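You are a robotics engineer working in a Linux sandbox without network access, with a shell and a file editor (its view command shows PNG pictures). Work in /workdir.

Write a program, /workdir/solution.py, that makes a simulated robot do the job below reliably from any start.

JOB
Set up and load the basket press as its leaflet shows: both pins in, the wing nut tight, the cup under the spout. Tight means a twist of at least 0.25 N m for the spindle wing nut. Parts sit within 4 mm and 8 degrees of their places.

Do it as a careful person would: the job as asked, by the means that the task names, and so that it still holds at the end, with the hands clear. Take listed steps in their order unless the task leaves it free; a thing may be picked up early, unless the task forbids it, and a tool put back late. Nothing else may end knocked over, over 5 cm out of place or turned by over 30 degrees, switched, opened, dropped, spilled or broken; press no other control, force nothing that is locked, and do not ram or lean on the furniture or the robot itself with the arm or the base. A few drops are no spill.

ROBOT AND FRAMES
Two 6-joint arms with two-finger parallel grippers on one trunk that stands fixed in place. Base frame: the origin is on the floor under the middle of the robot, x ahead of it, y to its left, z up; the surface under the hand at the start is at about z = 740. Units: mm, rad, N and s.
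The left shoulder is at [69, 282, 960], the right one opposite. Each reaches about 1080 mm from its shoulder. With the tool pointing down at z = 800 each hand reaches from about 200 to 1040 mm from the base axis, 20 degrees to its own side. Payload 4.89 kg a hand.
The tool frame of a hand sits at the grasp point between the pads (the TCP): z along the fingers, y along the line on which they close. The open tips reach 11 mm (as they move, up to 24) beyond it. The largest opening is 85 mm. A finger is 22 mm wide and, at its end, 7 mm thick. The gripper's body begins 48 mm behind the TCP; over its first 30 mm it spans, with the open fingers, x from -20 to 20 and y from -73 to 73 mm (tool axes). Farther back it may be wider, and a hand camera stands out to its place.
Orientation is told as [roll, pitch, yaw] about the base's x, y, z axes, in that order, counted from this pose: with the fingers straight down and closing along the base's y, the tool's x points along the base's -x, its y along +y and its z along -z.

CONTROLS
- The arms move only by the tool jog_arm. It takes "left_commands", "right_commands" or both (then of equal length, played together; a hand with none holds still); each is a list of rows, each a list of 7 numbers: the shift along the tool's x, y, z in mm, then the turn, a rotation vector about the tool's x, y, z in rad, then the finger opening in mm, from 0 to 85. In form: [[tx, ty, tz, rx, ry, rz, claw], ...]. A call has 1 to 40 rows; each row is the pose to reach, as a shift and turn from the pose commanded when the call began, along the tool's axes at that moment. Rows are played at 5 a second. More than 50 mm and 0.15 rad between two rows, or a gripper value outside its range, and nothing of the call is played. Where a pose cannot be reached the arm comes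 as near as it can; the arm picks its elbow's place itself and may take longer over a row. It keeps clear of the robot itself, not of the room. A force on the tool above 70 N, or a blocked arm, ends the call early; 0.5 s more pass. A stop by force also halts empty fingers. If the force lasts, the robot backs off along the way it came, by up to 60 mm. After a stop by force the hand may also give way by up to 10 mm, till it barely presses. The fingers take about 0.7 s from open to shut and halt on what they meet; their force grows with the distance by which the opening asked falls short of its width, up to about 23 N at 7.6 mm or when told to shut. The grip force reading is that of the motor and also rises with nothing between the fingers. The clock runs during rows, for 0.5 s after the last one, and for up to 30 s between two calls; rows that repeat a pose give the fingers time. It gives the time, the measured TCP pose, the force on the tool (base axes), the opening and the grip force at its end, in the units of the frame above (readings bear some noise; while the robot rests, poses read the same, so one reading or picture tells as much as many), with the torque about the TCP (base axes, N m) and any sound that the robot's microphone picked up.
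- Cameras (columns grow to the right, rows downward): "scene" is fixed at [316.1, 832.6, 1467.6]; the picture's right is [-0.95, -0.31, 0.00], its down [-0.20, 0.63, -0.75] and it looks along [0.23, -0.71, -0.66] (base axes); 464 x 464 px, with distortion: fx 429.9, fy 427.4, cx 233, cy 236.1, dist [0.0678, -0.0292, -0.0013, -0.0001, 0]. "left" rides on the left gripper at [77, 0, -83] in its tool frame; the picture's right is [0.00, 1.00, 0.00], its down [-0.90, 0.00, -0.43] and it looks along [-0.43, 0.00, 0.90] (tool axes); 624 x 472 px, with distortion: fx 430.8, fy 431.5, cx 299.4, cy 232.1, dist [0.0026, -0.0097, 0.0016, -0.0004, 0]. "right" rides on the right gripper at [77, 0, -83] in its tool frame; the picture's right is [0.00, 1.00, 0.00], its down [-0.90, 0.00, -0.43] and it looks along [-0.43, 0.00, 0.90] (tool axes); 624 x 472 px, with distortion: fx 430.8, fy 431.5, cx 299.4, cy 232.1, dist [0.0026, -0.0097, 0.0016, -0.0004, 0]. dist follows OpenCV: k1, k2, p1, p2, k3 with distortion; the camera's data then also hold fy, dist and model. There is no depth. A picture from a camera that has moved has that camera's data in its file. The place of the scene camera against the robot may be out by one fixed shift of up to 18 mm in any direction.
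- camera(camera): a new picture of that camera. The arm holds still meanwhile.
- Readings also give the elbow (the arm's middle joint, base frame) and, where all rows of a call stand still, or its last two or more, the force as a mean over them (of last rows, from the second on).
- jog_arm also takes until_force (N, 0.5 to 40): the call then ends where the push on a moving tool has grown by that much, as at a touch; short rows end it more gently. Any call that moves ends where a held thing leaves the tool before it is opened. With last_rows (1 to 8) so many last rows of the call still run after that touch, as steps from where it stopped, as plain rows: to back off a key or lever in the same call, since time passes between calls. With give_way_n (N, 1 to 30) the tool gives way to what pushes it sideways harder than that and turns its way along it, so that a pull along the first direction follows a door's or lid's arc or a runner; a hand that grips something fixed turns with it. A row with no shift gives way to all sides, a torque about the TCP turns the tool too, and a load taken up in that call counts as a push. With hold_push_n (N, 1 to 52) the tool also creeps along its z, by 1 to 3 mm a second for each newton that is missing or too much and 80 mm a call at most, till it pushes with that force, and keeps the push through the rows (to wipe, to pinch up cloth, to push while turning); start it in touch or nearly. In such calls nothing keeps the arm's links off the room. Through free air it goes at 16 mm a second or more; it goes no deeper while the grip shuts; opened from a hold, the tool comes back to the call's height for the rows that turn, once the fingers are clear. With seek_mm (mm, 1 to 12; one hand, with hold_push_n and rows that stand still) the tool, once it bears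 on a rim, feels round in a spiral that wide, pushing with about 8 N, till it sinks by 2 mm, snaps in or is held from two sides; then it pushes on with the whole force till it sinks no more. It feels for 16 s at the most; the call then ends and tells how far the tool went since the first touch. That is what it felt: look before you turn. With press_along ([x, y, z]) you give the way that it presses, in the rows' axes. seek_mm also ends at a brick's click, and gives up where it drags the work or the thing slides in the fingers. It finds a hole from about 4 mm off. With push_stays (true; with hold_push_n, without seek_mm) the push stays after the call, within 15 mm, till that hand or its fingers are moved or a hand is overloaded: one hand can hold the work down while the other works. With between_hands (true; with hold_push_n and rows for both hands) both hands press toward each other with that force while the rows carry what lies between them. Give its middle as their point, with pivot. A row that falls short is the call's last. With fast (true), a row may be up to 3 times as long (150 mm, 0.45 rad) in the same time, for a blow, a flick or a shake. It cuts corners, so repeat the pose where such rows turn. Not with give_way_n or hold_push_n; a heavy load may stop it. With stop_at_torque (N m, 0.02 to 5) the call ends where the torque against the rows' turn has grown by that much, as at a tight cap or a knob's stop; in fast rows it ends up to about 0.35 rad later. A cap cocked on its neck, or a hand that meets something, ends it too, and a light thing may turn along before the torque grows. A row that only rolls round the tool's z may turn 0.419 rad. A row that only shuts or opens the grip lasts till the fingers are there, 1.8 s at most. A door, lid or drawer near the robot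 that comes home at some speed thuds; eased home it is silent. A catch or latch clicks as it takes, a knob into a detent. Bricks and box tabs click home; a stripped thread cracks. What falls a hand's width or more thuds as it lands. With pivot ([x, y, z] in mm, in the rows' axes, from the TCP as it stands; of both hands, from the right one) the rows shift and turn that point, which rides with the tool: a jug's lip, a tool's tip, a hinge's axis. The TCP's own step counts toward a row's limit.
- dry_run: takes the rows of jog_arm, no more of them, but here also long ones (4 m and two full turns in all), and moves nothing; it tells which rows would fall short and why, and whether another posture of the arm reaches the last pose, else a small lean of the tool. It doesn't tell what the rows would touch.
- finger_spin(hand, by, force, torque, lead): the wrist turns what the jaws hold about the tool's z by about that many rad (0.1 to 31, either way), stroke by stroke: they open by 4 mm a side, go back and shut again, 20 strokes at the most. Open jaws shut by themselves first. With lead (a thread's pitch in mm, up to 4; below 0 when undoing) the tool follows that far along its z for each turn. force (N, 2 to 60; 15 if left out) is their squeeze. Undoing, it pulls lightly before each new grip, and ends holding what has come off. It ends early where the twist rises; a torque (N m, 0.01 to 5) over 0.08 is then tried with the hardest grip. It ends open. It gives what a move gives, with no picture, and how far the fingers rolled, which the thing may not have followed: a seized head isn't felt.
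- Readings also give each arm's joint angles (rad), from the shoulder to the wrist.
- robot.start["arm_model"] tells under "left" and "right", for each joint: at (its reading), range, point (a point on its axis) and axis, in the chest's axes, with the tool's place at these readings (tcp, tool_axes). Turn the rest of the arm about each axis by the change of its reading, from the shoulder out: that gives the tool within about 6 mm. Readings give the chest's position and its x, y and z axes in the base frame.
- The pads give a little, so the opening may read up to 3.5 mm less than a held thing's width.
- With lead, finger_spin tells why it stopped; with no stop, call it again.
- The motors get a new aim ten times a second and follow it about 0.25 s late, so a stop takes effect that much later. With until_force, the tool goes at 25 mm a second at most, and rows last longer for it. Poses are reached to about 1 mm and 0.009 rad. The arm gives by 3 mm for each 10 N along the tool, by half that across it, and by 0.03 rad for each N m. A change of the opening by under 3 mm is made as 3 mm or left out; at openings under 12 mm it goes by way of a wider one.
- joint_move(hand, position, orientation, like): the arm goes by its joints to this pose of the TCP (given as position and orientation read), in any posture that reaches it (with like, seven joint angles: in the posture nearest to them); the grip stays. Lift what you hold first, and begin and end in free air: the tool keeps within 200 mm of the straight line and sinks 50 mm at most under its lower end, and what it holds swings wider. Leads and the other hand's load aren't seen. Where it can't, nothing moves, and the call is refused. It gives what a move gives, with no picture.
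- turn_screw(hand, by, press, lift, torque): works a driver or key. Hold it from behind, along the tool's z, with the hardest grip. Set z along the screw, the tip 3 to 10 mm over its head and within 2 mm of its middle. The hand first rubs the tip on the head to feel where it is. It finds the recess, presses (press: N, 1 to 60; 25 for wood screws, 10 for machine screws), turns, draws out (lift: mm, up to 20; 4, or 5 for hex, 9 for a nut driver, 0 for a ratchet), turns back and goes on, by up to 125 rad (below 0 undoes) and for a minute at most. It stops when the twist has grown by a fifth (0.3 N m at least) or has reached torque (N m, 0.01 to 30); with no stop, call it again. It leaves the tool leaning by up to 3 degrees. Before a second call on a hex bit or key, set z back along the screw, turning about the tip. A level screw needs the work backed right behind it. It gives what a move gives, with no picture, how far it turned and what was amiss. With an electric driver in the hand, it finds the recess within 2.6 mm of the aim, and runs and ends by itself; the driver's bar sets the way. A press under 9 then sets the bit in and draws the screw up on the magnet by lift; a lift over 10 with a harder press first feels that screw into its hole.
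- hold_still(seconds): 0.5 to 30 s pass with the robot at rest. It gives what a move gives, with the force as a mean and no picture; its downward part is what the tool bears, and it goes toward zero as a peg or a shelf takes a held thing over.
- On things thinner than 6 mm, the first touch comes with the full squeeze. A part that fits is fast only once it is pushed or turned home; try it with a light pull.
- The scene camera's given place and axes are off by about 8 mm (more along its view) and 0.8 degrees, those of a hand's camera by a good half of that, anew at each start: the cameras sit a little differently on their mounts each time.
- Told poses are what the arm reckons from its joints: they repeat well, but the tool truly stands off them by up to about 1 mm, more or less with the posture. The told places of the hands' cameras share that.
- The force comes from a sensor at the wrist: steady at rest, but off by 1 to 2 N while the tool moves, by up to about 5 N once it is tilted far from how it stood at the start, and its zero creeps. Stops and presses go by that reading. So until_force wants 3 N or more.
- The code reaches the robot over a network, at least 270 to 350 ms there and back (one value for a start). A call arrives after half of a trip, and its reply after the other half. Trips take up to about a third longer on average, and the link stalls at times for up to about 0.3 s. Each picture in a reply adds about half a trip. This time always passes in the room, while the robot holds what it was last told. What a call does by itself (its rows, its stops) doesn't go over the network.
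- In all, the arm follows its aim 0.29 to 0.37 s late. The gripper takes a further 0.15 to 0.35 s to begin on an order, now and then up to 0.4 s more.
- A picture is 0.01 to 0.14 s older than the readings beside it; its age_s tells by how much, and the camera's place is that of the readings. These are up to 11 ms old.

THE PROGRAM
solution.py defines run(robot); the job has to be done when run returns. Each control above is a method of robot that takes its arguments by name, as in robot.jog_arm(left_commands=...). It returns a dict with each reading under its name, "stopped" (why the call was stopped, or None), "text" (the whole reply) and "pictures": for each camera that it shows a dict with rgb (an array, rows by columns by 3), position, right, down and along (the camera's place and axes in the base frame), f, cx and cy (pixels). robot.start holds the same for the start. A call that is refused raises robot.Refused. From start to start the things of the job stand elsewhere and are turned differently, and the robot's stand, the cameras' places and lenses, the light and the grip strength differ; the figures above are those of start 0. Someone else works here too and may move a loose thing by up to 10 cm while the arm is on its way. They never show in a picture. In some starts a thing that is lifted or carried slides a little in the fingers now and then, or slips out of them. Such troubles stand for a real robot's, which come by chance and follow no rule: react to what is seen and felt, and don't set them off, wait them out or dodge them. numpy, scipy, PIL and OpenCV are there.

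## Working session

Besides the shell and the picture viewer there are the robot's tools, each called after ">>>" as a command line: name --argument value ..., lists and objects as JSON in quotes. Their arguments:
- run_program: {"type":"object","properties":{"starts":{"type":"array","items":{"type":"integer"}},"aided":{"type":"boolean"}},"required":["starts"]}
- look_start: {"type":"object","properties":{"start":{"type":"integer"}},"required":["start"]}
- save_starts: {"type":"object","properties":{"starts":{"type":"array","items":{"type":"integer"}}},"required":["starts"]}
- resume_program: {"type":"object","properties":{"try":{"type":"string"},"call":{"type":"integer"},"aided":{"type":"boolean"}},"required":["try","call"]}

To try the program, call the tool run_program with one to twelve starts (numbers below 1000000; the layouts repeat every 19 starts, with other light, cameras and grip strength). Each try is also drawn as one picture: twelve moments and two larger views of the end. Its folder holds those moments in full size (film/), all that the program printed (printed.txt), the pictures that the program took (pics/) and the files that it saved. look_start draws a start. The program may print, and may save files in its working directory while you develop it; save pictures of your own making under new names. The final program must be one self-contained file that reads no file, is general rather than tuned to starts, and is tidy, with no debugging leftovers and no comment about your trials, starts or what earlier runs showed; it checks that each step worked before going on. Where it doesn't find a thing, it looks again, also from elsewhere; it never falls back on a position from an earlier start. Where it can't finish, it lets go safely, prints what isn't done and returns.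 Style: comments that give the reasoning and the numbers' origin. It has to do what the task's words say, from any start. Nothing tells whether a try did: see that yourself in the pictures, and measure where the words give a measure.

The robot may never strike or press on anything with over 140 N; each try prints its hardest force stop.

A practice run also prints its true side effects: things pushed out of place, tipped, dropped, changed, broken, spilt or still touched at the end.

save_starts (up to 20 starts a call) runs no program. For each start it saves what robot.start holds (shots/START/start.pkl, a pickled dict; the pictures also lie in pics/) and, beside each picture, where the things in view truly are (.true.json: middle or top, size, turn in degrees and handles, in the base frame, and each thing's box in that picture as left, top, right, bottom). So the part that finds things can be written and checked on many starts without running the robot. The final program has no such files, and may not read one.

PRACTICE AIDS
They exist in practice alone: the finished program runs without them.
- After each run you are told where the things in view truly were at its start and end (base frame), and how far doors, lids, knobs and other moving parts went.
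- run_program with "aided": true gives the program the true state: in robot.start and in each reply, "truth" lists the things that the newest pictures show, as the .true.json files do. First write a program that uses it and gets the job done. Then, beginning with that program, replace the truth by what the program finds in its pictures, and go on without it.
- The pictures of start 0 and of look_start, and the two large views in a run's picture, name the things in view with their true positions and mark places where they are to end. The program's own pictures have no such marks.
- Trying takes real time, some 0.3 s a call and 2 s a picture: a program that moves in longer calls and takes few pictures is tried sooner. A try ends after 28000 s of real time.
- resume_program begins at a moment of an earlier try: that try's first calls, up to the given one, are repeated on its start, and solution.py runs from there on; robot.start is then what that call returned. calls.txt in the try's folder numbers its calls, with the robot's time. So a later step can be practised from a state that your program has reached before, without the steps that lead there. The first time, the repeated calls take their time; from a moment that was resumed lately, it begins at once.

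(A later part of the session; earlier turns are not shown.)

```bash
cd /workdir && for r in 204 210; do echo == $r; grep -v "\] fit\|\] find\|\] climb" runs/036_start$r/trace.txt | cut -c1-220 | awk '/===== 2 /{c++} /===== 4 /{c=0} c>=1' | head -110; done
```

```text
== 204
[125 384s] ===== 2 first pin real 819s
[125 384s] choose first pin: bring at [514. -34. 747.] right w14 cost 0.18 lean 21 G [-21.49 0. 14.33] [147.45 0. 103.24] (0.8s)
[130 400s] see_again [514.1 -33.22 747.01] ERR [0.1 0.8 0. ] TRUE [514.0, -34.0, 747.0] yaw 63.0 tilt 90 (0.1s)
[135 410s] see_hold [513.94 -32.19 837.56] slide [-0.24 -1.18 -0.13] [ 0.05 -1.04 -0.57] ERR [0.9 0.8 0.6] TRUE [513.0, -33.0, 837.0] yaw 66.0 tilt 90 (0.1s)
[135 410s] take opening 14.0 squeeze 39.9 force [-0.2 -0.7 -2.1] (0.7s)
[137 418s] see_hold [686.64 35.6 979.26] slide [0.36 0.11 0.41] [-0.23 -0.58 -1.33] ERR [ 0.6 -0.4 0.3] TRUE [686.0, 36.0, 979.0] yaw -152.0 tilt 0 (0.1s)
[137 418s] measure black-hooped half [0.02 0.4 0.04] [-0.04 -0.03 -0.16] err 0.4mm 0.2deg (0.3s)
[137 418s] measure silver-hooped half [-0.63 -0.07 0.28] [-0.03 -0.07 -0.24] err 0.8mm 0.2deg (0.3s)
[140 425s] see_hold [685.83 34.24 896.99] slide [0.36 0.51 0.34] [-0.28 -0.92 -1.07] ERR [ 0.8 0.2 -0. ] TRUE [685.0, 34.0, 897.0] yaw -153.0 tilt 1 (0.1s)
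[140 425s] measure black-hooped half [ 0.06 0.21 -0.03] [-0.05 -0.09 -0.12] err 0.2mm 0.2deg (0.3s)
[140 425s] measure silver-hooped half [-0.67 0.08 0.08] [-0.01 -0.05 -0.19] err 0.7mm 0.2deg (0.4s)
[142 435s] jog_arm right 35 {'until_force': 7} [696.3 14.6 884.6] F [ 2.3 -4.5 -0.9] T [ 0.38 0.27 -0.13] op 14.0 39.8 stopped in row 31 (right hand): the force on the tool changed by as mu
[142 435s] thread_pin True left 3.5 force [ 2.3 -4.5 -0.9] (0.0s)
[142 435s] seat first pin True (0.0s)
[146 441s] measure first pin [ 0.3 -0.01 -0.02] [ 0.01 -0.01 119.99] err 0.3mm 0.0deg ERR [ 0.9 0.6 -0.8] TRUE [685.0, 33.0, 860.0] yaw -154.0 tilt 0 (0.2s)
[146 441s] sits first pin True (0.2s)
[147 443s] ===== 3 second pin real 894s
[147 443s] choose second pin: move_over at [ 548. -292. 747.] left w5.8 cost 0.65 lean 24 G [-21.44 0. -31.27] [ 0. 66. -0.] (3.6s)
[152 468s] see_again [ 550.27 -291.23 747.32] ERR [2.3 1.8 1.3] TRUE [548.0, -293.0, 746.0] yaw 25.0 tilt 81 (0.1s)
[152 468s] PRINT second pin: the pin needs another grasp
[152 468s] choose second pin: move_over at [ 550. -291. 747.] left w5.8 cost 0.77 lean 24 G [-23.01 0. -29.96] [ 0. 70.6 -0. ] (4.0s)
[156 484s] see_again [ 550.22 -291.18 747.18] ERR [2.2 1.8 1.2] TRUE [548.0, -293.0, 746.0] yaw 25.0 tilt 81 (0.1s)
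[161 495s] PRINT second pin: the pin is not between the pads
[173 528s] see_again [ 504.51 -139.71 747.07] ERR [0.5 1.3 0.1] TRUE [504.0, -141.0, 747.0] yaw 82.0 tilt 0 (0.1s)
[173 528s] see_again [408.44 2.94 747.07] ERR [1.4 0.9 0.1] TRUE [407.0, 2.0, 747.0] yaw 131.0 tilt 0 (0.1s)
[173 528s] see_again [ 635.69 -218.43 751.07] ERR [0.7 0.6 0.1] TRUE [635.0, -219.0, 751.0] yaw 41.0 tilt 0 (0.1s)
[173 528s] see_again [ 549.16 -288.36 747. ] ERR [1.2 7.6 0. ] TRUE [548.0, -296.0, 747.0] yaw -31.0 tilt 80 (0.1s)
[173 528s] see_again [ 765.56 -204.03 751.03] ERR [ 98.6 -68. -2. ] TRUE [667.0, -136.0, 753.0] yaw 101.0 tilt 0 (0.1s)
[173 528s] see_again [ 668.17 -134.88 752.77] ERR [ 1.2 1.1 -0.2] TRUE [667.0, -136.0, 753.0] yaw 101.0 tilt 0 (0.1s)
[173 528s] see_again [695.25 -38.92 752.77] ERR [ 0.2 1.1 -0.2] TRUE [695.0, -40.0, 753.0] yaw -70.0 tilt 0 (0.1s)
[173 528s] see_again [414.05 142.64 766.07] ERR [1.1 0.6 0.1] TRUE [413.0, 142.0, 766.0] yaw 68.0 tilt 0 (0.1s)
[173 528s] review [ 550.22 -291.18 747.18] (1.9s)
[173 528s] choose second pin: move_over at [ 549. -288. 747.] left w5.8 cost 0.72 lean 12 G [-23.67 0. -25.64] [ 0. 86.04 -0. ] (3.5s)
[178 554s] see_again [ 548.65 -295.09 746.61] ERR [ 0.6 0.9 -0.4] TRUE [548.0, -296.0, 747.0] yaw -31.0 tilt 80 (0.1s)
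[178 554s] PRINT second pin: the pin needs another grasp
[178 554s] choose second pin: move_over at [ 549. -295. 747.] left w5.8 cost 1.01 lean 24 G [-25.76 0. -28.64] [ 0. 75.49 -0. ] (2.6s)
[182 573s] see_again [ 548.93 -295.18 746.5 ] ERR [ 0.9 0.8 -0.5] TRUE [548.0, -296.0, 747.0] yaw -31.0 tilt 80 (0.1s)
[187 584s] PRINT second pin: the pin is not between the pads
[199 618s] see_again [ 504.39 -139.6 747.07] ERR [0.4 1.4 0.1] TRUE [504.0, -141.0, 747.0] yaw 82.0 tilt 0 (0.1s)
[199 618s] see_again [408.21 2.73 747.07] ERR [1.2 0.7 0.1] TRUE [407.0, 2.0, 747.0] yaw 131.0 tilt 0 (0.1s)
[199 618s] see_again [ 635.46 -218.32 751.07] ERR [0.5 0.7 0.1] TRUE [635.0, -219.0, 751.0] yaw 41.0 tilt 0 (0.1s)
[199 618s] see_again [ 765.43 -204.08 751. ] ERR [ 98.4 -68.1 -2. ] TRUE [667.0, -136.0, 753.0] yaw 101.0 tilt 0 (0.1s)
[199 618s] see_again [695.06 -38.8 752.77] ERR [ 0.1 1.2 -0.2] TRUE [695.0, -40.0, 753.0] yaw -70.0 tilt 0 (0.1s)
[199 618s] see_again [414.04 142.91 766.08] ERR [1. 0.9 0.1] TRUE [413.0, 142.0, 766.0] yaw 68.0 tilt 0 (0.1s)
[205 649s] identify pin q 0.60 [ 514.39 -288.99 743.43] tilt 88 (2.2s)
[205 649s] examine pin [ 514.16 -288.61 746.97] missing 0 last [ 512.03 -295.95 743.66] [ 81.29 58.28 -83.87] ERR [ 0.4 1. -3.6] TRUE [514.0, -290.0, 747.0] yaw -17.0 tilt 90 (4.0s)
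[205 649s] review [ 548.93 -295.18 746.5 ] (9.1s)
[205 649s] choose second pin: move_over at [ 514. -289. 743.] left w14 cost 1.32 lean 36 G [-24.55 0. -11.87] [ 84.21 0. 159.09] (1.5s)
[209 658s] see_again [ 514.61 -289.06 746.73] ERR [ 0.6 0.9 -0.3] TRUE [514.0, -290.0, 747.0] yaw -17.0 tilt 90 (0.1s)
[214 670s] PRINT second pin: the pin is not between the pads
[226 702s] see_again [ 504.46 -139.65 747.07] ERR [0.5 1.3 0.1] TRUE [504.0, -141.0, 747.0] yaw 82.0 tilt 0 (0.1s)
[226 702s] see_again [408.31 2.9 747.07] ERR [1.3 0.9 0.1] TRUE [407.0, 2.0, 747.0] yaw 131.0 tilt 0 (0.1s)
[226 702s] see_again [ 635.7 -218.53 751.07] ERR [0.7 0.5 0.1] TRUE [635.0, -219.0, 751.0] yaw 41.0 tilt 0 (0.1s)
[226 702s] see_again [ 765.58 -204.15 750.97] ERR [ 98.6 -68.2 -2. ] TRUE [667.0, -136.0, 753.0] yaw 101.0 tilt 0 (0.1s)
[226 702s] see_again [ 668.16 -135.03 752.77] ERR [ 1.2 1. -0.2] TRUE [667.0, -136.0, 753.0] yaw 101.0 tilt 0 (0.1s)
[226 702s] see_again [695.3 -38.96 752.77] ERR [ 0.3 1. -0.2] TRUE [695.0, -40.0, 753.0] yaw -70.0 tilt 0 (0.1s)
[226 702s] see_again [413.88 142.63 766.08] ERR [0.9 0.6 0.1] TRUE [413.0, 142.0, 766.0] yaw 68.0 tilt 0 (0.1s)
[226 702s] see_again [ 512.87 -290.75 747.5 ] ERR [-0.1 2.3 0.5] TRUE [513.0, -293.0, 747.0] yaw -17.0 tilt 90 (0.1s)
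[226 702s] review [ 514.61 -289.06 746.73] (2.1s)
[226 702s] choose second pin: move_over at [ 513. -291. 748.] left w5.8 cost 0.62 lean 12 G [-22.38 0. -29.25] [ 0. 76.68 -0. ] (5.7s)
[231 729s] see_again [ 513.9 -291.21 747.02] ERR [0.9 1.8 0. ] TRUE [513.0, -293.0, 747.0] yaw -17.0 tilt 90 (0.1s)
[236 740s] see_hold [ 513.09 -291.05 836.75] slide [-0.94 -0.95 0.08] [-0.08 0.23 -0.02] ERR [ 0.1 1.9 -0.3] TRUE [513.0, -293.0, 837.0] yaw -16.0 tilt 90 (0.1s)
[236 740s] take opening 6.0 squeeze 38.0 force [ 0.3 0. -0.2] (1.6s)
[238 745s] see_hold [ 409.56 -120.57 826.39] slide [-1.14 -0.47 -0.03] [-0.16 0.42 0.2 ] ERR [-0.4 0.4 0.4] TRUE [410.0, -121.0, 826.0] yaw 86.0 tilt 89 (0.1s)
[240 752s] jog_arm left 9 {'until_force': 4} [ 386.1 -120.2 767.4] F [-1.2 -0.9 -0.9] T [ 0.14 -0.19 0.07] op 6.0 38.4 stopped in row 9 (left hand): the force on the tool changed by as much
[240 752s] touch_down -0.73 force [-1.2 -0.9 -0.9] (0.0s)
[242 756s] choose second pin: bring at [ 410. -120. 747.] left w14 cost 0.18 lean 20 G [-21.49 0. 14.33] [147.45 0. 103.24] (1.0s)
[246 766s] see_again [ 410.98 -119.01 746.51] ERR [ 1. 1. -0.5] TRUE [410.0, -120.0, 747.0] yaw 92.0 tilt 90 (0.1s)
[251 777s] see_hold [ 409.9 -118.27 837.48] slide [ 1.47 -0.28 0.64] [ 0.65 -4.77 1.11] ERR [-0.1 0.7 0.5] TRUE [410.0, -119.0, 837.0] yaw 85.0 tilt 90 (0.1s)
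[251 777s] take opening 13.6 squeeze 39.8 force [ 0.9 0.7 -0.4] (0.4s)
[252 780s] jog_arm left 3 {} [ 430.8 -120.1 858.1] F [ 1. 1. -0.1] T [-0.13 0.11 -0.03] op 19.6 0.1 heard: thud
[253 782s] INJECTED pin 0 [ 410. -118. 837.]
[253 782s] PRINT second pin: the pin was dropped on purpose
[265 815s] see_again [ 504.41 -139.61 747.07] ERR [0.4 1.4 0.1] TRUE [504.0, -141.0, 747.0] yaw 82.0 tilt 0 (0.1s)
[265 815s] see_again [408.38 2.75 747.07] ERR [1.4 0.8 0.1] TRUE [407.0, 2.0, 747.0] yaw 131.0 tilt 0 (0.1s)
[265 815s] see_again [ 635.43 -218.37 751.07] ERR [0.4 0.6 0.1] TRUE [635.0, -219.0, 751.0] yaw 41.0 tilt 0 (0.1s)
[265 815s] see_again [ 765.53 -203.97 750.95] ERR [ 98.5 -68. -2.1] TRUE [667.0, -136.0, 753.0] yaw 101.0 tilt 0 (0.1s)
[265 815s] see_again [694.97 -38.92 752.77] ERR [-0. 1.1 -0.2] TRUE [695.0, -40.0, 753.0] yaw -70.0 tilt 0 (0.1s)
[265 815s] see_again [414.23 142.65 766.09] ERR [1.2 0.7 0.1] TRUE [413.0, 142.0, 766.0] yaw 68.0 tilt 0 (0.1s)
[272 846s] identify pin q 0.51 [ 387.77 -116.54 746.29] tilt 87 (3.0s)
[272 846s] examine pin [ 387.89 -116.81 747.74] missing 0 last [ 395.09 -117.06 746.7 ] [ 3.03 86.76 -3.2 ] ERR [-0.2 0.5 -0.7] TRUE [388.0, -117.0, 747.0] yaw 86.0 tilt 90 (4.5s)
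[272 846s] review [ 409.9 -118.27 837.48] (9.3s)
[272 846s] choose second pin: bring at [ 388. -117. 746.] left w14 cost 0.33 lean 24 G [-21.52 0. 16.07] [153.48 0. 94.05] (0.8s)
[277 867s] see_again [ 388.82 -116.28 746.47] ERR [ 0.8 0.7 -0.5] TRUE [388.0, -117.0, 747.0] yaw 86.0 tilt 90 (0.1s)
[282 877s] see_hold [ 388.56 -115.67 837.04] slide [1.35 0.2 0.16] [-0.02 -3.68 -0.23] ERR [0.6 0.3 0. ] TRUE [388.0, -116.0, 837.0] yaw 85.0 tilt 90 (0.1s)
[282 877s] take opening 14.0 squeeze 39.6 force [1.5 1.6 0.2] (0.6s)
[284 886s] see_hold [686.6 187.25 973.9 ] slide [-2.25 -0.21 2.21] [ 0.43 -5.28 -1.48] ERR [ 0.6 0.3 -3.1] TRUE [686.0, 187.0, 977.0] yaw -116.0 tilt 1 (0.1s)
[284 886s] measure black-hooped half [-0. 0.15 -0.05] [-0.04 -0.11 0.06] err 0.2mm 0.1deg (0.3s)
[284 886s] measure silver-hooped half [-0.45 -0.43 0.05] [ 0.01 -0.08 -0.56] err 0.9mm 0.6deg (0.4s)
[287 892s] see_hold [685.7 187.5 897. ] slide [-2.46 0.06 2.11] [ 0.37 -5.03 -1.41] ERR [ 0.7 0.5 -3. ] TRUE [685.0, 187.0, 900.0] yaw -117.0 tilt 2 (0.1s)
[287 892s] measure black-hooped half [ 0.17 0.28 -0.04] [-0.08 -0.05 -0.11] err 0.3mm 0.1deg (0.3s)
[287 892s] measure silver-hooped half [-0.52 -0.42 0.01] [ 0.04 -0.1 -0.59] err 0.9mm 0.6deg (0.4s)
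[289 903s] jog_arm left 35 {'until_force': 7} [701.3 203.2 881.9] F [ 3.2 -3.7 7. ] T [ 0.55 -0.22 -0.68] op 14.0 39.5 stopped in row 35 (left hand): the force on the tool changed by as muc
[289 903s] thread_pin True left -2.7 force [ 3.2 -3.7 7. ] (0.0s)
[289 903s] seat second pin True (0.0s)
[293 909s] measure second pin [ 0.28 0.37 -0.04] [ -0.02 -0.01 -134.97] err 0.5mm 0.0deg ERR [ 0.9 1. -0.8] TRUE [685.0, 187.0, 860.0] yaw -116.0 tilt 0 (0.2s)
[293 909s] sits second pin True (0.2s)
== 210
[99 313s] ===== 2 first pin real 703s
[99 313s] choose first pin: move_over at [ 659. -321. 747.] right w14 cost 0.46 lean 12 G [-20.87 0. 0.4 ] [ 0. 102. -0.] (10.4s)
[104 339s] see_again [ 658.06 -321.6 747.2 ] ERR [0.1 0.4 0.2] TRUE [658.0, -322.0, 747.0] yaw 145.0 tilt 90 (0.1s)
[109 349s] see_hold [ 658.08 -321.61 837.51] slide [-0.77 0.1 -0.27] [ 0.25 0.21 -0.78] ERR [0.1 0.4 0.5] TRUE [658.0, -322.0, 837.0] yaw 144.0 tilt 90 (0.1s)
[109 349s] take opening 14.0 squeeze 36.3 force [ 0.7 -0.2 -0.7] (0.5s)
[112 354s] INJECTED pin 1 [ 658. -311. 836.]
[112 354s] PRINT first pin: the pin was dropped on purpose
[123 384s] see_again [ 418.85 -212.94 747.22] ERR [0.8 1.1 0.2] TRUE [418.0, -214.0, 747.0] yaw 25.0 tilt 0 (0.1s)
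[123 384s] see_again [408.4 -64.94 747.22] ERR [1.4 1.1 0.2] TRUE [407.0, -66.0, 747.0] yaw 39.0 tilt 0 (0.1s)
[123 384s] see_again [ 587.83 -308.92 751.22] ERR [0.8 1.1 0.2] TRUE [587.0, -310.0, 751.0] yaw -3.0 tilt 0 (0.1s)
[123 384s] see_again [ 803.42 -350.25 751.62] ERR [ 0.4 0.8 -0.4] TRUE [803.0, -351.0, 752.0] yaw 42.0 tilt 0 (0.1s)
[123 384s] see_again [ 715.2 -354.1 751.18] ERR [238.2 52.9 -1.8] TRUE [477.0, -407.0, 753.0] yaw -108.0 tilt 0 (0.1s)
[123 384s] see_again [ 404.91 -292.36 752.92] ERR [ 0.9 1.6 -0.1] TRUE [404.0, -294.0, 753.0] yaw -82.0 tilt 0 (0.1s)
[123 384s] see_again [ 477.54 -405.75 752.92] ERR [ 0.5 1.3 -0.1] TRUE [477.0, -407.0, 753.0] yaw -108.0 tilt 0 (0.1s)
[123 384s] see_again [751.09 -78.82 747.23] ERR [0.1 0.2 0.2] TRUE [751.0, -79.0, 747.0] yaw -137.0 tilt 90 (0.1s)
[130 411s] identify pin q 0.29 [ 605.28 -396.97 741.88] tilt 91 (9.6s)
[130 411s] examine pin [ 604.47 -398.97 754.57] missing 1 last [746.12 -73.41 747.49] [-97.16 42.75 100.69] ERR [0.1 0.2 0.2] TRUE [751.0, -79.0, 747.0] yaw -137.0 tilt 90 (10.8s)
[163 512s] see_again [530.97 275.55 766.22] ERR [1. 0.5 0.2] TRUE [530.0, 275.0, 766.0] yaw -73.0 tilt 0 (0.2s)
[163 512s] see_again [397.12 90.06 766.22] ERR [1.1 1.1 0.2] TRUE [396.0, 89.0, 766.0] yaw -62.0 tilt 0 (0.2s)
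[163 512s] see_again [ 418.69 -212.86 747.24] ERR [0.7 1.1 0.2] TRUE [418.0, -214.0, 747.0] yaw 25.0 tilt 0 (0.2s)
[163 512s] see_again [408.55 -65.11 747.22] ERR [1.5 0.9 0.2] TRUE [407.0, -66.0, 747.0] yaw 39.0 tilt 0 (0.3s)
[163 512s] see_again [ 587.78 -308.93 751.22] ERR [0.8 1.1 0.2] TRUE [587.0, -310.0, 751.0] yaw -3.0 tilt 0 (0.2s)
[163 512s] see_again [ 803.52 -350.24 751.62] ERR [ 0.5 0.8 -0.4] TRUE [803.0, -351.0, 752.0] yaw 42.0 tilt 0 (0.1s)
[163 512s] see_again [385.93 267.95 760.97] ERR [ 0.9 -0. -0. ] TRUE [385.0, 268.0, 761.0] yaw -30.0 tilt 0 (0.1s)
[163 512s] see_again [ 715.41 -354.16 751.12] ERR [238.4 52.8 -1.9] TRUE [477.0, -407.0, 753.0] yaw -108.0 tilt 0 (0.1s)
[163 512s] see_again [ 404.99 -292.43 752.92] ERR [ 1. 1.6 -0.1] TRUE [404.0, -294.0, 753.0] yaw -82.0 tilt 0 (0.2s)
[163 512s] see_again [ 477.62 -405.9 752.92] ERR [ 0.6 1.1 -0.1] TRUE [477.0, -407.0, 753.0] yaw -108.0 tilt 0 (0.1s)
[163 512s] see_again [751.52 -79.09 747.13] ERR [ 0.5 -0.1 0.1] TRUE [751.0, -79.0, 747.0] yaw -137.0 tilt 90 (0.2s)
[170 550s] identify pin q 0.33 [ 604.67 -398.52 749.33] tilt 93 (5.5s)
[170 550s] examine pin [ 604.03 -398.21 748.7 ] missing 1 last [746.61 -73.62 747.13] [-98.82 44.08 98.77] ERR [ 0.5 -0.1 0.1] TRUE [751.0, -79.0, 747.0] yaw -137.0 tilt 90 (7.1s)
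[170 550s] examine pin [634.5 -40.78 904.24] missing 1 last [746.61 -73.62 747.13] [-98.82 44.08 98.77] ERR [ 0.5 -0.1 0.1] TRUE [751.0, -79.0, 747.0] yaw -137.0 tilt 90 (0.1s)
[177 602s] identify pin q 0.27 [ 605.79 -398.87 747.12] tilt 90 (3.2s)
[177 602s] examine pin [ 604.85 -398.85 747.12] missing 1 last [746.61 -73.62 747.13] [-98.82 44.08 98.77] ERR [ 0.5 -0.1 0.1] TRUE [751.0, -79.0, 747.0] yaw -137.0 tilt 90 (4.3s)
[177 602s] examine pin [635.99 660.58 764.87] missing 1 last [746.61 -73.62 747.13] [-98.82 44.08 98.77] ERR [ 0.5 -0.1 0.1] TRUE [751.0, -79.0, 747.0] yaw -137.0 tilt 90 (0.0s)
[177 602s] examine pin [635.6 641.6 764.87] missing 1 last [746.61 -73.62 747.13] [-98.82 44.08 98.77] ERR [ 0.5 -0.1 0.1] TRUE [751.0, -79.0, 747.0] yaw -137.0 tilt 90 (0.0s)
[177 602s] review [ 657.87 -311.13 835.67] (73.6s)
[177 602s] choose first pin: move_over at [752. -79. 747.] right w5.8 cost 0.96 lean 17 G [-23.42 -4.75 -10.97] [-10.19 101.59 8.26] (3.8s)
[181 623s] see_again [752.16 -78.92 746.96] ERR [ 1.2 0.1 -0. ] TRUE [751.0, -79.0, 747.0] yaw -137.0 tilt 90 (0.1s)
[186 633s] see_hold [752.94 -79.5 839.45] slide [-0.78 0.18 -2.41] [ 0.42 5.84 -1.86] ERR [ 0.9 -1.5 2.5] TRUE [752.0, -78.0, 837.0] yaw -136.0 tilt 89 (0.1s)
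[186 633s] take opening 5.6 squeeze 34.4 force [ 0.1 -0.6 -0.3] (0.5s)
[186 633s] PRINT first pin: the pin cannot be set down as it is held
[188 640s] see_hold [570.64 160.94 826.11] slide [-0.88 1.11 -2.48] [ 0.15 5.84 -1.45] ERR [-1.4 0.9 2.1] TRUE [572.0, 160.0, 824.0] yaw 90.0 tilt 78 (0.1s)
[190 646s] jog_arm right 8 {'until_force': 4} [563.2 159.3 769.9] F [ 0.3 -0.6 1.3] T [0.05 0.05 0. ] op 5.2 33.4 stopped in row 8 (right hand): the force on the tool changed by as muc
[190 646s] touch_down 2.50 force [ 0.3 -0.6 1.3] (0.0s)
[192 650s] PRINT first pin: the pin could not be stood upright
[205 694s] see_again [530.71 275.65 766.23] ERR [0.7 0.6 0.2] TRUE [530.0, 275.0, 766.0] yaw -73.0 tilt 0 (0.1s)
[205 694s] see_again [397.2 89.6 766.23] ERR [1.2 0.6 0.2] TRUE [396.0, 89.0, 766.0] yaw -62.0 tilt 0 (0.1s)
[205 694s] see_again [408.23 -65.09 747.22] ERR [1.2 0.9 0.2] TRUE [407.0, -66.0, 747.0] yaw 39.0 tilt 0 (0.1s)
[205 694s] see_again [385.76 268. 760.97] ERR [ 0.8 0. -0. ] TRUE [385.0, 268.0, 761.0] yaw -30.0 tilt 0 (0.1s)
[211 714s] identify pin q 0.49 [572.05 161.99 746.32] tilt 88 (4.2s)
[211 714s] examine pin [572.02 161.28 747.96] missing 1 last [579.4 161.96 746.52] [ 0.21 88.41 -0.22] ERR [ 0.1 1. -0.7] TRUE [572.0, 161.0, 747.0] yaw 90.0 tilt 90 (5.9s)
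[243 808s] see_again [530.72 275.64 766.23] ERR [0.7 0.6 0.2] TRUE [530.0, 275.0, 766.0] yaw -73.0 tilt 0 (0.2s)
[243 808s] see_again [397.24 89.78 766.23] ERR [1.2 0.8 0.2] TRUE [396.0, 89.0, 766.0] yaw -62.0 tilt 0 (0.2s)
[243 808s] see_again [ 418.87 -213.04 747.22] ERR [0.9 1. 0.2] TRUE [418.0, -214.0, 747.0] yaw 25.0 tilt 0 (0.2s)
[243 808s] see_again [408.57 -65.26 747.22] ERR [1.6 0.7 0.2] TRUE [407.0, -66.0, 747.0] yaw 39.0 tilt 0 (0.3s)
[243 808s] see_again [ 587.96 -309.08 751.22] ERR [1. 0.9 0.2] TRUE [587.0, -310.0, 751.0] yaw -3.0 tilt 0 (0.2s)
[243 808s] see_again [ 803.54 -350.24 751.62] ERR [ 0.5 0.8 -0.4] TRUE [803.0, -351.0, 752.0] yaw 42.0 tilt 0 (0.2s)
[243 808s] see_again [385.77 268.01 760.97] ERR [ 0.8 0. -0. ] TRUE [385.0, 268.0, 761.0] yaw -30.0 tilt 0 (0.1s)
[243 808s] see_again [ 715.41 -354.19 751.07] ERR [238.4 52.8 -1.9] TRUE [477.0, -407.0, 753.0] yaw -108.0 tilt 0 (0.2s)
[243 808s] see_again [ 405.23 -292.62 752.92] ERR [ 1.2 1.4 -0.1] TRUE [404.0, -294.0, 753.0] yaw -82.0 tilt 0 (0.2s)
[243 808s] see_again [ 477.61 -406.19 752.92] ERR [ 0.6 0.8 -0.1] TRUE [477.0, -407.0, 753.0] yaw -108.0 tilt 0 (0.1s)
[243 808s] see_again [572.3 161.93 747.1 ] ERR [0.3 0.9 0.1] TRUE [572.0, 161.0, 747.0] yaw 90.0 tilt 90 (0.2s)
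[250 846s] identify pin q 0.31 [ 606.08 -398.78 747.12] tilt 90 (3.4s)
[250 846s] examine pin [ 603.72 -398.72 748.11] missing 1 last [579.65 161.96 747.12] [-0.18 89.85 0.19] ERR [0.3 0.9 0.1] TRUE [572.0, 161.0, 747.0] yaw 90.0 tilt 90 (4.9s)
[257 881s] identify pin q 0.00 [575.14 157.43 747.12] tilt 90 (13.8s)
[257 881s] examine pin [573.24 162.36 749.6 ] missing 1 last [579.65 161.96 747.12] [-0.18 89.85 0.19] ERR [0.3 0.9 0.1] TRUE [572.0, 161.0, 747.0] yaw 90.0 tilt 90 (15.8s)
[264 933s] identify pin q 0.29 [ 605.19 -396.48 742.63] tilt 88 (5.4s)
[264 933s] examine pin [ 604.74 -399.12 747.12] missing 1 last [579.65 161.96 747.12] [-0.18 89.85 0.19] ERR [0.3 0.9 0.1] TRUE [572.0, 161.0, 747.0] yaw 90.0 tilt 90 (6.6s)
[264 933s] examine pin [502.76 660.55 764.87] missing 1 last [579.65 161.96 747.12] [-0.18 89.85 0.19] ERR [0.3 0.9 0.1] TRUE [572.0, 161.0, 747.0] yaw 90.0 tilt 90 (0.0s)
[264 933s] examine pin [635.92 660.57 764.87] missing 1 last [579.65 161.96 747.12] [-0.18 89.85 0.19] ERR [0.3 0.9 0.1] TRUE [572.0, 161.0, 747.0] yaw 90.0 tilt 90 (0.0s)
[264 933s] review [570. 160. 746.22] (86.3s)
[264 933s] choose first pin: bring at [572. 162. 747.] right w14 cost 0.18 lean 20 G [-21.49 0. 14.33] [147.45 0. 103.24] (0.5s)
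[268 952s] see_again [572.85 162.08 746.92] ERR [ 0.9 1.1 -0.1] TRUE [572.0, 161.0, 747.0] yaw 90.0 tilt 90 (0.1s)
[273 963s] see_hold [572.66 163.44 837.16] slide [-0.14 -0.98 -0.06] [ 0.34 -1.14 0.52] ERR [0.7 1.4 0.2] TRUE [572.0, 162.0, 837.0] yaw 90.0 tilt 90 (0.1s)
[273 963s] take opening 14.0 squeeze 36.9 force [ 0.5 -1.3 -1.1] (0.6s)
[275 972s] see_hold [ 637.48 -115.76 979.15] slide [-0.1 0.34 -0.24] [ 0.13 -2.1 0.64] ERR [ 0.5 -0.8 0.1] TRUE [637.0, -115.0, 979.0] yaw -155.0 tilt 1 (0.1s)
[275 972s] measure black-hooped half [-0.04 -0.01 0.05] [0.03 0.01 0.17] err 0.1mm 0.2deg (0.2s)
[275 972s] measure silver-hooped half [-0.54 -0.11 0.18] [ 0.02 -0.06 0.05] err 0.6mm 0.1deg (0.3s)
[278 979s] see_hold [ 636.35 -115.74 897.31] slide [-0.27 1.27 -0.31] [-0.07 -1.84 -0.21] ERR [1.3 0.3 0.3] TRUE [635.0, -116.0, 897.0] yaw -155.0 tilt 1 (0.1s)
[278 979s] measure black-hooped half [ 0.25 -0.07 0.13] [0.04 0.03 0.37] err 0.3mm 0.4deg (0.4s)
[278 979s] measure silver-hooped half [-0.61 -0.11 0.26] [-0.08 -0.14 0.02] err 0.8mm 0.2deg (0.4s)
[280 989s] jog_arm right 35 {'until_force': 7} [ 650.1 -132.8 882.4] F [ 0.8 -2.4 -0.8] T [ 0.45 0.33 -0.12] op 14.0 36.5 stopped in row 32 (right hand): the force on the tool changed by as mu
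[280 989s] thread_pin True left 1.1 force [ 0.8 -2.4 -0.8] (0.0s)
[280 989s] seat first pin True (0.0s)
[284 995s] measure first pin [-0.79 0.04 -0. ] [ -0. -0.01 134.99] err 0.8mm 0.0deg ERR [ 1. 0.6 -0.6] TRUE [634.0, -117.0, 860.0] yaw -155.0 tilt 0 (0.2s)
[284 995s] sits first pin True (0.2s)
[285 997s] ===== 3 second pin real 1700s
[307 1059s] identify pin q 0.18 [ 605.55 -395.11 747.12] tilt 90 (6.2s)
[307 1059s] examine pin [ 604.84 -398.78 747.12] missing 1 last [ 635. -116.39 866.71] [ -0. -0.01 135. ] ERR [ 1. 0.6 -0.6] TRUE [634.0, -117.0, 860.0] yaw -155.0 tilt 0 (6.9s)
[307 1059s] examine pin [631.72 656.88 764.87] missing 1 last [ 635. -116.39 866.71] [ -0. -0.01 135. ] ERR [ 1. 0.6 -0.6] TRUE [634.0, -117.0, 860.0] yaw -155.0 tilt 0 (0.0s)
[307 1059s] examine pin [637.61 642.23 764.87] missing 1 last [ 635. -116.39 866.71] [ -0. -0.01 135. ] ERR [ 1. 0.6 -0.6] TRUE [634.0, -117.0, 860.0] yaw -155.0 tilt 0 (0.0s)
[339 1152s] identify pin q 0.40 [ 604.29 -398.76 747.12] tilt 90 (7.0s)
[339 1152s] examine pin [ 605.09 -398.45 747.12] missing 0 last [ 611.24 -401.14 747.12] [ 14.85 89.11 -14.85] ERR [0.3 1.2 0.1] TRUE [604.0, -400.0, 747.0] yaw 60.0 tilt 90 (8.0s)
[339 1152s] search pin (32.7s)
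[339 1152s] choose second pin: move_over at [ 604. -399. 747.] right w5.8 cost 0.96 lean 17 G [-23.43 4.75 -29.04] [ 7.8 77.72 -9.63] (5.2s)
[339 1152s] choose second pin: move_over at [ 604. -399. 747.] right w5.8 cost 0.96 lean 17 G [-23.43 4.75 -29.04] [ 7.8 77.72 -9.63] (37.9s)
[343 1176s] see_again [ 605.15 -395.15 747.5 ] ERR [1.1 4.9 0.5] TRUE [604.0, -400.0, 747.0] yaw 60.0 tilt 90 (0.1s)
[348 1187s] PRINT second pin: the pin is not between the pads
[358 1209s] see_again [ 418.63 -212.9 747.23] ERR [0.6 1.1 0.2] TRUE [418.0, -214.0, 747.0] yaw 25.0 tilt 0 (0.1s)
[358 1209s] see_again [408.26 -64.98 747.22] ERR [1.3 1. 0.2] TRUE [407.0, -66.0, 747.0] yaw 39.0 tilt 0 (0.1s)
[358 1209s] see_again [ 587.79 -309.11 751.22] ERR [0.8 0.9 0.2] TRUE [587.0, -310.0, 751.0] yaw -3.0 tilt 0 (0.2s)
[358 1209s] see_again [ 803.43 -350.28 751.62] ERR [ 0.4 0.7 -0.4] TRUE [803.0, -351.0, 752.0] yaw 42.0 tilt 0 (0.1s)
[358 1209s] see_again [ 715.21 -354.25 751.06] ERR [238.2 52.7 -1.9] TRUE [477.0, -407.0, 753.0] yaw -108.0 tilt 0 (0.1s)
[358 1209s] see_again [ 405.07 -292.52 752.92] ERR [ 1.1 1.5 -0.1] TRUE [404.0, -294.0, 753.0] yaw -82.0 tilt 0 (0.1s)
[358 1209s] see_again [ 477.74 -406.19 752.92] ERR [ 0.7 0.8 -0.1] TRUE [477.0, -407.0, 753.0] yaw -108.0 tilt 0 (0.1s)
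[358 1209s] see_again [ 605.45 -395.97 748.05] ERR [0.5 2. 1. ] TRUE [605.0, -398.0, 747.0] yaw 72.0 tilt 90 (0.1s)
[358 1209s] review [ 605.15 -395.15 747.5 ] (2.1s)
[358 1209s] choose second pin: move_over at [ 605. -396. 748.] left w14 cost 1.17 lean 26 G [-23.84 4.83 -9.69] [ 89.67 -9. 144.46] (5.4s)
[364 1238s] see_again [ 607.03 -393.39 748.15] ERR [2. 4.6 1.2] TRUE [605.0, -398.0, 747.0] yaw 72.0 tilt 90 (0.1s)
[369 1250s] PRINT second pin: the pin is not between the pads
```

```bash
cd /workdir && cat dev/L.py | head -70; grep -v "\] find\|\] climb" runs/036_start210/trace.txt | cut -c1-220 | awk '/===== 3 /{c++} /===== 4 /{c=0} c>=1' | grep -v "see_again.*tilt 0\|\] fit" | sed -n 9,80p
```

```text
# load the sources into one namespace, plus helpers for offline work
import pickle,glob,json,sys,time,os
for _f in sorted(glob.glob('/workdir/src/[a-z]_*.py')): exec(compile(open(_f).read(),_f,'exec'))
np.set_printoptions(precision=2,suppress=True,linewidth=170)
Z66=np.zeros((6,6))
def load_survey(n):
    L=pickle.load(open(f'/workdir/dev/surv/{n}.pkl','rb'))
    lens={s:Lens() for s in('left','right','scene')}
    views=[View(l['pic'],lens[l['side']],Z66,[(FINGER,l['tool']@T) for T in finger_poses(85)] if 'tool' in l else []) for l in L]
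    truth={}
    for f in glob.glob(f'/workdir/shots/{n}/pics/*.true.json'):
        for t in json.load(open(f))['things']: truth[(t['name'],tuple(t['centre']))]=t
    for l in L:
        for t in l['truth'] or []: truth[(t['name'],tuple(t['centre']))]=t
    return views,lens,list(truth.values())
def draw(view,items,scale=1):
    im=cv2.resize(np.clip(view.image,0,255).astype(np.uint8)[...,::-1],None,fx=scale,fy=scale,interpolation=cv2.INTER_CUBIC).copy()
    for shape,T in items:
        idx=shape.seen_from(apply(inv(T),view.eye))
        for p in view.project(apply(T,shape.points[idx])):
            if abs(p).max()<5000: cv2.circle(im,tuple(np.rint((p+.5)*scale-.5).astype(int).tolist()),0 if scale<2 else 1,(0,255,0),-1)
    return im
def tile(ims,cols,out='/workdir/view/a.png',scale=1):
    h=max(i.shape[0] for i in ims); w=max(i.shape[1] for i in ims)
    M=np.zeros((-(-len(ims)//cols)*h,cols*w,3),np.uint8)
    for k,i in enumerate(ims): r,c=divmod(k,cols); M[r*h:r*h+i.shape[0],c*w:c*w+i.shape[1]]=i
    if scale!=1: M=cv2.resize(M,None,fx=scale,fy=scale,interpolation=cv2.INTER_AREA)
    cv2.imwrite(out,M)
def calibrated_survey(n):
    views,lens,truth=load_survey(n)
    P,offs=pickle.load(open('/workdir/dev/surv/cal.pkl','rb'))[n]
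    for k in lens: lens[k].offset=offs[k]
    return views,lens,truth,P
def true_pose(t):
    x,y,z=t['centre']; a=np.radians(t['yaw']); n=t['name']
    if 'half' in n and 'board' not in n: return flat(x,y,740,a+np.pi/2)@flat(-26)
    if 'bag' in n: return flat(x,y,740,a+np.pi/2)@flat(-25.5)
    if 'board' in n: return flat(x,y,740,a+np.pi/2)@flat(-25.5)
    if n=='press block': return flat(x,y,740,a-np.pi/2)
    if n=='basket pin': return flat(x,y,z,a-np.pi/2)@pose(turn=(0,np.pi/2,0))@flat(z=7)
    return flat(x,y,740,a)
class _R: pass
def run_views(name,fresh=False):
    """Every picture of a run as a View (with .call .truth .side .tool .opening), the arms, and the press pose."""
    s,L=pickle.load(open(f'/workdir/runs/{name}/log.pkl','rb')); r=_R(); r.start=s; w=World(740.)
    arms={k:Arm(r,k,w) for k in('left','right')}; arms['left'].other,arms['right'].other=arms['right'],arms['left']
    out=[]
    for i,(n,k,rep) in enumerate(L):
        if n=='camera':
            a=arms[k['camera']]; v=View(rep['pictures'][a.side],a.lens,a.screws,a.fingers()+a.other.fingers())
            v.call,v.truth,v.side,v.told_tool,v.opening=i+1,rep.get('truth'),a.side,a.told,a.opening; out.append(v)
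        elif rep:
            for a in arms.values(): a.note(rep)
    f=f'/workdir/runs/{name}/cal.pkl'
    if fresh or not os.path.exists(f):
        V=out[:22]; learn_wood(V[:12],740); P=Chart(V[:12],*AREA,740).matches(THE_PRESS,THE_PRESS.rests[0])[0]; P=fit(PRESS,P,V[:12],(5,5,0.01,1e-5,1e-5,0.04))[0]
        P,s1=calibrate(P,V[:12],(6,3,1.5)); P,s2=calibrate(P,V,(4,2,1,0)); pickle.dump((P,s1,s2,[vars(a.lens) for a in arms.values()]),open(f,'wb'))
    P,s1,s2,ls=pickle.load(open(f,'rb'))
    for a,l in zip(arms.values(),ls): vars(a.lens).update(l)
    for v in out: v.tool=v.lens.correction(v.screws)@v.told_tool
    return out,arms,P,(s1,s2)

def plan_from(plan, things):
    class C:
        grid = staticmethod(lambda cell: np.array(plan[0], float)); bare = staticmethod(lambda cell: np.array(plan[1]) > 0)
    return FloorPlan(C, [t for t in things if not t.kind and t.shape in (PRESS, EASEL)])
[339 1152s] choose second pin: move_over at [ 604. -399. 747.] right w5.8 cost 0.96 lean 17 G [-23.43 4.75 -29.04] [ 7.8 77.72 -9.63] (5.2s)
[339 1152s] choose second pin: move_over at [ 604. -399. 747.] right w5.8 cost 0.96 lean 17 G [-23.43 4.75 -29.04] [ 7.8 77.72 -9.63] (37.9s)
[343 1176s] see_again [ 605.15 -395.15 747.5 ] ERR [1.1 4.9 0.5] TRUE [604.0, -400.0, 747.0] yaw 60.0 tilt 90 (0.1s)
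[348 1187s] PRINT second pin: the pin is not between the pads
[358 1209s] see_again [ 605.45 -395.97 748.05] ERR [0.5 2. 1. ] TRUE [605.0, -398.0, 747.0] yaw 72.0 tilt 90 (0.1s)
[358 1209s] review [ 605.15 -395.15 747.5 ] (2.1s)
[358 1209s] choose second pin: move_over at [ 605. -396. 748.] left w14 cost 1.17 lean 26 G [-23.84 4.83 -9.69] [ 89.67 -9. 144.46] (5.4s)
[364 1238s] see_again [ 607.03 -393.39 748.15] ERR [2. 4.6 1.2] TRUE [605.0, -398.0, 747.0] yaw 72.0 tilt 90 (0.1s)
[369 1250s] PRINT second pin: the pin is not between the pads
[381 1282s] see_again [ 603.94 -401.08 748.26] ERR [-2.1 7.9 1.3] TRUE [606.0, -409.0, 747.0] yaw -109.0 tilt 90 (0.1s)
[381 1282s] review [ 607.03 -393.39 748.15] (2.2s)
[381 1282s] choose second pin: move_over at [ 604. -401. 748.] right w5.8 cost 1.03 lean 17 G [-24.28 4.92 -26.75] [ 8.36 83.34 -9.35] (4.4s)
[385 1299s] see_again [ 605.93 -404.32 748.22] ERR [-0.1 4.7 1.2] TRUE [606.0, -409.0, 747.0] yaw -109.0 tilt 90 (0.1s)
[385 1299s] PRINT second pin: the pin needs another grasp
[385 1299s] choose second pin: move_over at [ 606. -404. 748.] right w5.8 cost 0.94 lean 17 G [-23.34 4.73 -27.89] [ 8.07 80.39 -9.5 ] (4.0s)
[389 1313s] see_again [ 606.73 -404.62 748.3 ] ERR [0.7 4.4 1.3] TRUE [606.0, -409.0, 747.0] yaw -109.0 tilt 90 (0.1s)
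[389 1313s] PRINT second pin: the pin needs another grasp
[389 1313s] choose second pin: move_over at [ 607. -405. 748.] right w5.8 cost 1.15 lean 36 G [-21.98 0. -36.4 ] [ 0. 51.25 -0. ] (4.4s)
[393 1332s] see_again [ 605.44 -408.44 748.76] ERR [-0.6 0.6 1.8] TRUE [606.0, -409.0, 747.0] yaw -109.0 tilt 90 (0.1s)
[398 1343s] PRINT second pin: the pin is not between the pads
[408 1368s] see_again [ 607.72 -407.72 748.56] ERR [0.7 2.3 1.6] TRUE [607.0, -410.0, 747.0] yaw -110.0 tilt 90 (0.1s)
[408 1368s] review [ 605.44 -408.44 748.76] (2.9s)
[408 1368s] choose second pin: move_over at [ 608. -408. 749.] right w49.5 cost 1.14 lean 36 G [-19.04 12.79 -7. ] [82.62 42.25 42.25] (4.4s)
[413 1395s] see_again [ 608.89 -405.16 748.47] ERR [1.9 4.8 1.5] TRUE [607.0, -410.0, 747.0] yaw -110.0 tilt 90 (0.1s)
[418 1407s] PRINT second pin: the pin is not between the pads
[436 1463s] identify pin q 0.42 [ 597.59 -409.49 747.12] tilt 90 (4.2s)
[436 1463s] examine pin [ 597.41 -409.47 748.31] missing 0 last [ 601.95 -415.4 747.12] [ 41.82 82.77 -41.82] ERR [0.6 1.5 0.1] TRUE [597.0, -411.0, 747.0] yaw -141.0 tilt 90 (5.8s)
[436 1463s] review [ 608.89 -405.16 748.47] (11.0s)
[436 1463s] choose second pin: move_over at [ 598. -409. 747.] right w5.8 cost 0.98 lean 36 G [-20.85 0. -34.17] [ 81.72 0. 160.38] (4.8s)
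[440 1484s] see_again [ 597.8 -409.61 747.42] ERR [0.8 1.4 0.4] TRUE [597.0, -411.0, 747.0] yaw -141.0 tilt 90 (0.1s)
[445 1494s] see_hold [ 597.78 -409.73 837.42] slide [ 0.49 0.28 -0.07] [0.12 0.44 0.27] ERR [-0.2 0.3 0.4] TRUE [598.0, -410.0, 837.0] yaw -146.0 tilt 90 (0.1s)
[445 1494s] take opening 6.0 squeeze 35.0 force [1.4 0.6 0.5] (0.7s)
[448 1500s] INJECTED pin 1 [ 599. -409. 839.]
[448 1500s] PRINT second pin: the pin was dropped on purpose
[464 1548s] identify pin q 0.44 [ 570.42 -360.84 747.12] tilt 90 (4.0s)
[464 1548s] examine pin [ 570.46 -360.65 748. ] missing 0 last [ 574.54 -366.93 747.12] [ 43.57 82.14 -43.57] ERR [0.4 1.2 0.1] TRUE [570.0, -362.0, 747.0] yaw -148.0 tilt 90 (5.7s)
[464 1548s] review [ 598.63 -408.82 838.71] (10.4s)
[464 1548s] choose second pin: move_over at [ 570. -361. 747.] left w14 cost 0.18 lean 20 G [-21.49 0. 5.67] [ 0. 70. 0.] (4.8s)
[469 1580s] see_again [ 571.36 -360.9 747.34] ERR [1.4 1.1 0.3] TRUE [570.0, -362.0, 747.0] yaw -148.0 tilt 90 (0.1s)
[474 1590s] see_hold [ 571.79 -360.43 837.92] slide [ 0.71 0.63 -0.59] [0.48 0.3 0.75] ERR [ 1.8 1.6 -0.1] TRUE [570.0, -362.0, 838.0] yaw -147.0 tilt 90 (0.1s)
[474 1590s] take opening 14.0 squeeze 36.3 force [ 0.8 -0.1 -1.7] (0.6s)
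[476 1595s] see_hold [ 650.04 -240.34 825.84] slide [ 0.72 -0.04 -0.63] [0.56 0.12 0.45] ERR [ 1. 0.7 -0.2] TRUE [649.0, -241.0, 826.0] yaw -45.0 tilt 89 (0.1s)
[478 1602s] jog_arm left 9 {'until_force': 4} [ 658.9 -231.3 767. ] F [0.4 0.3 0.2] T [-0.07 0.04 0.01] op 13.7 36.6 stopped in row 9 (left hand): the force on the tool changed by as much
[478 1602s] touch_down -0.01 force [0.4 0.3 0.2] (0.0s)
[480 1606s] choose second pin: bring at [ 650. -240. 747.] left w14 cost 0.05 lean 10 G [-20.76 0. 11.97] [137.89 0. 115.7 ] (0.8s)
[484 1617s] see_again [ 650.13 -240.27 747.02] ERR [1.1 0.7 0. ] TRUE [649.0, -241.0, 747.0] yaw -45.0 tilt 90 (0.1s)
[489 1627s] see_hold [ 650.52 -240.37 837.14] slide [0.32 0.48 0. ] [-0.15 -0.62 -0.47] ERR [1.5 0.6 0.1] TRUE [649.0, -241.0, 837.0] yaw -45.0 tilt 90 (0.1s)
[489 1627s] take opening 13.7 squeeze 36.9 force [ 0. -0.8 -1.2] (0.4s)
[491 1635s] see_hold [636.29 37.66 976.42] slide [-1.52 0.23 0.46] [ 0.52 -2.73 0.61] ERR [ 0.3 0.7 -1.6] TRUE [636.0, 37.0, 978.0] yaw 143.0 tilt 2 (0.1s)
[491 1635s] measure black-hooped half [-0.52 0.12 0.16] [ 0.04 0.02 -0.21] err 0.5mm 0.2deg (0.2s)
[491 1635s] measure silver-hooped half [-0.01 -0.52 0.23] [-0.07 -0.13 -0.7 ] err 0.9mm 0.7deg (0.2s)
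[494 1642s] see_hold [635.64 37.04 897.34] slide [-1.41 0.33 0.54] [ 0.53 -2.75 0.57] ERR [ 0.6 0. -0.7] TRUE [635.0, 37.0, 898.0] yaw 143.0 tilt 1 (0.1s)
[494 1642s] measure black-hooped half [-0.4 0.02 0.18] [ 0. -0.1 -0.22] err 0.5mm 0.2deg (0.4s)
[494 1642s] measure silver-hooped half [ 0.23 -0.57 0.17] [-0.03 -0.07 -0.63] err 0.9mm 0.6deg (0.4s)
[496 1651s] jog_arm left 34 {'until_force': 7} [650.2 50.9 880.8] F [-0.1 -2. 2.3] T [ 0.1 -0.12 -0.25] op 13.7 36.8 stopped in row 31 (left hand): the force on the tool changed by as muc
[496 1651s] thread_pin True left 1.7 force [-0.1 -2. 2.3] (0.0s)
[496 1651s] seat second pin True (0.0s)
[500 1658s] measure second pin [ 0.7 -0.18 -0.12] [ -0.03 0.01 -135.02] err 0.7mm 0.0deg ERR [ 0.5 0.4 -0.7] TRUE [636.0, 37.0, 860.0] yaw 143.0 tilt 0 (0.2s)
[500 1658s] sits second pin True (0.2s)
```

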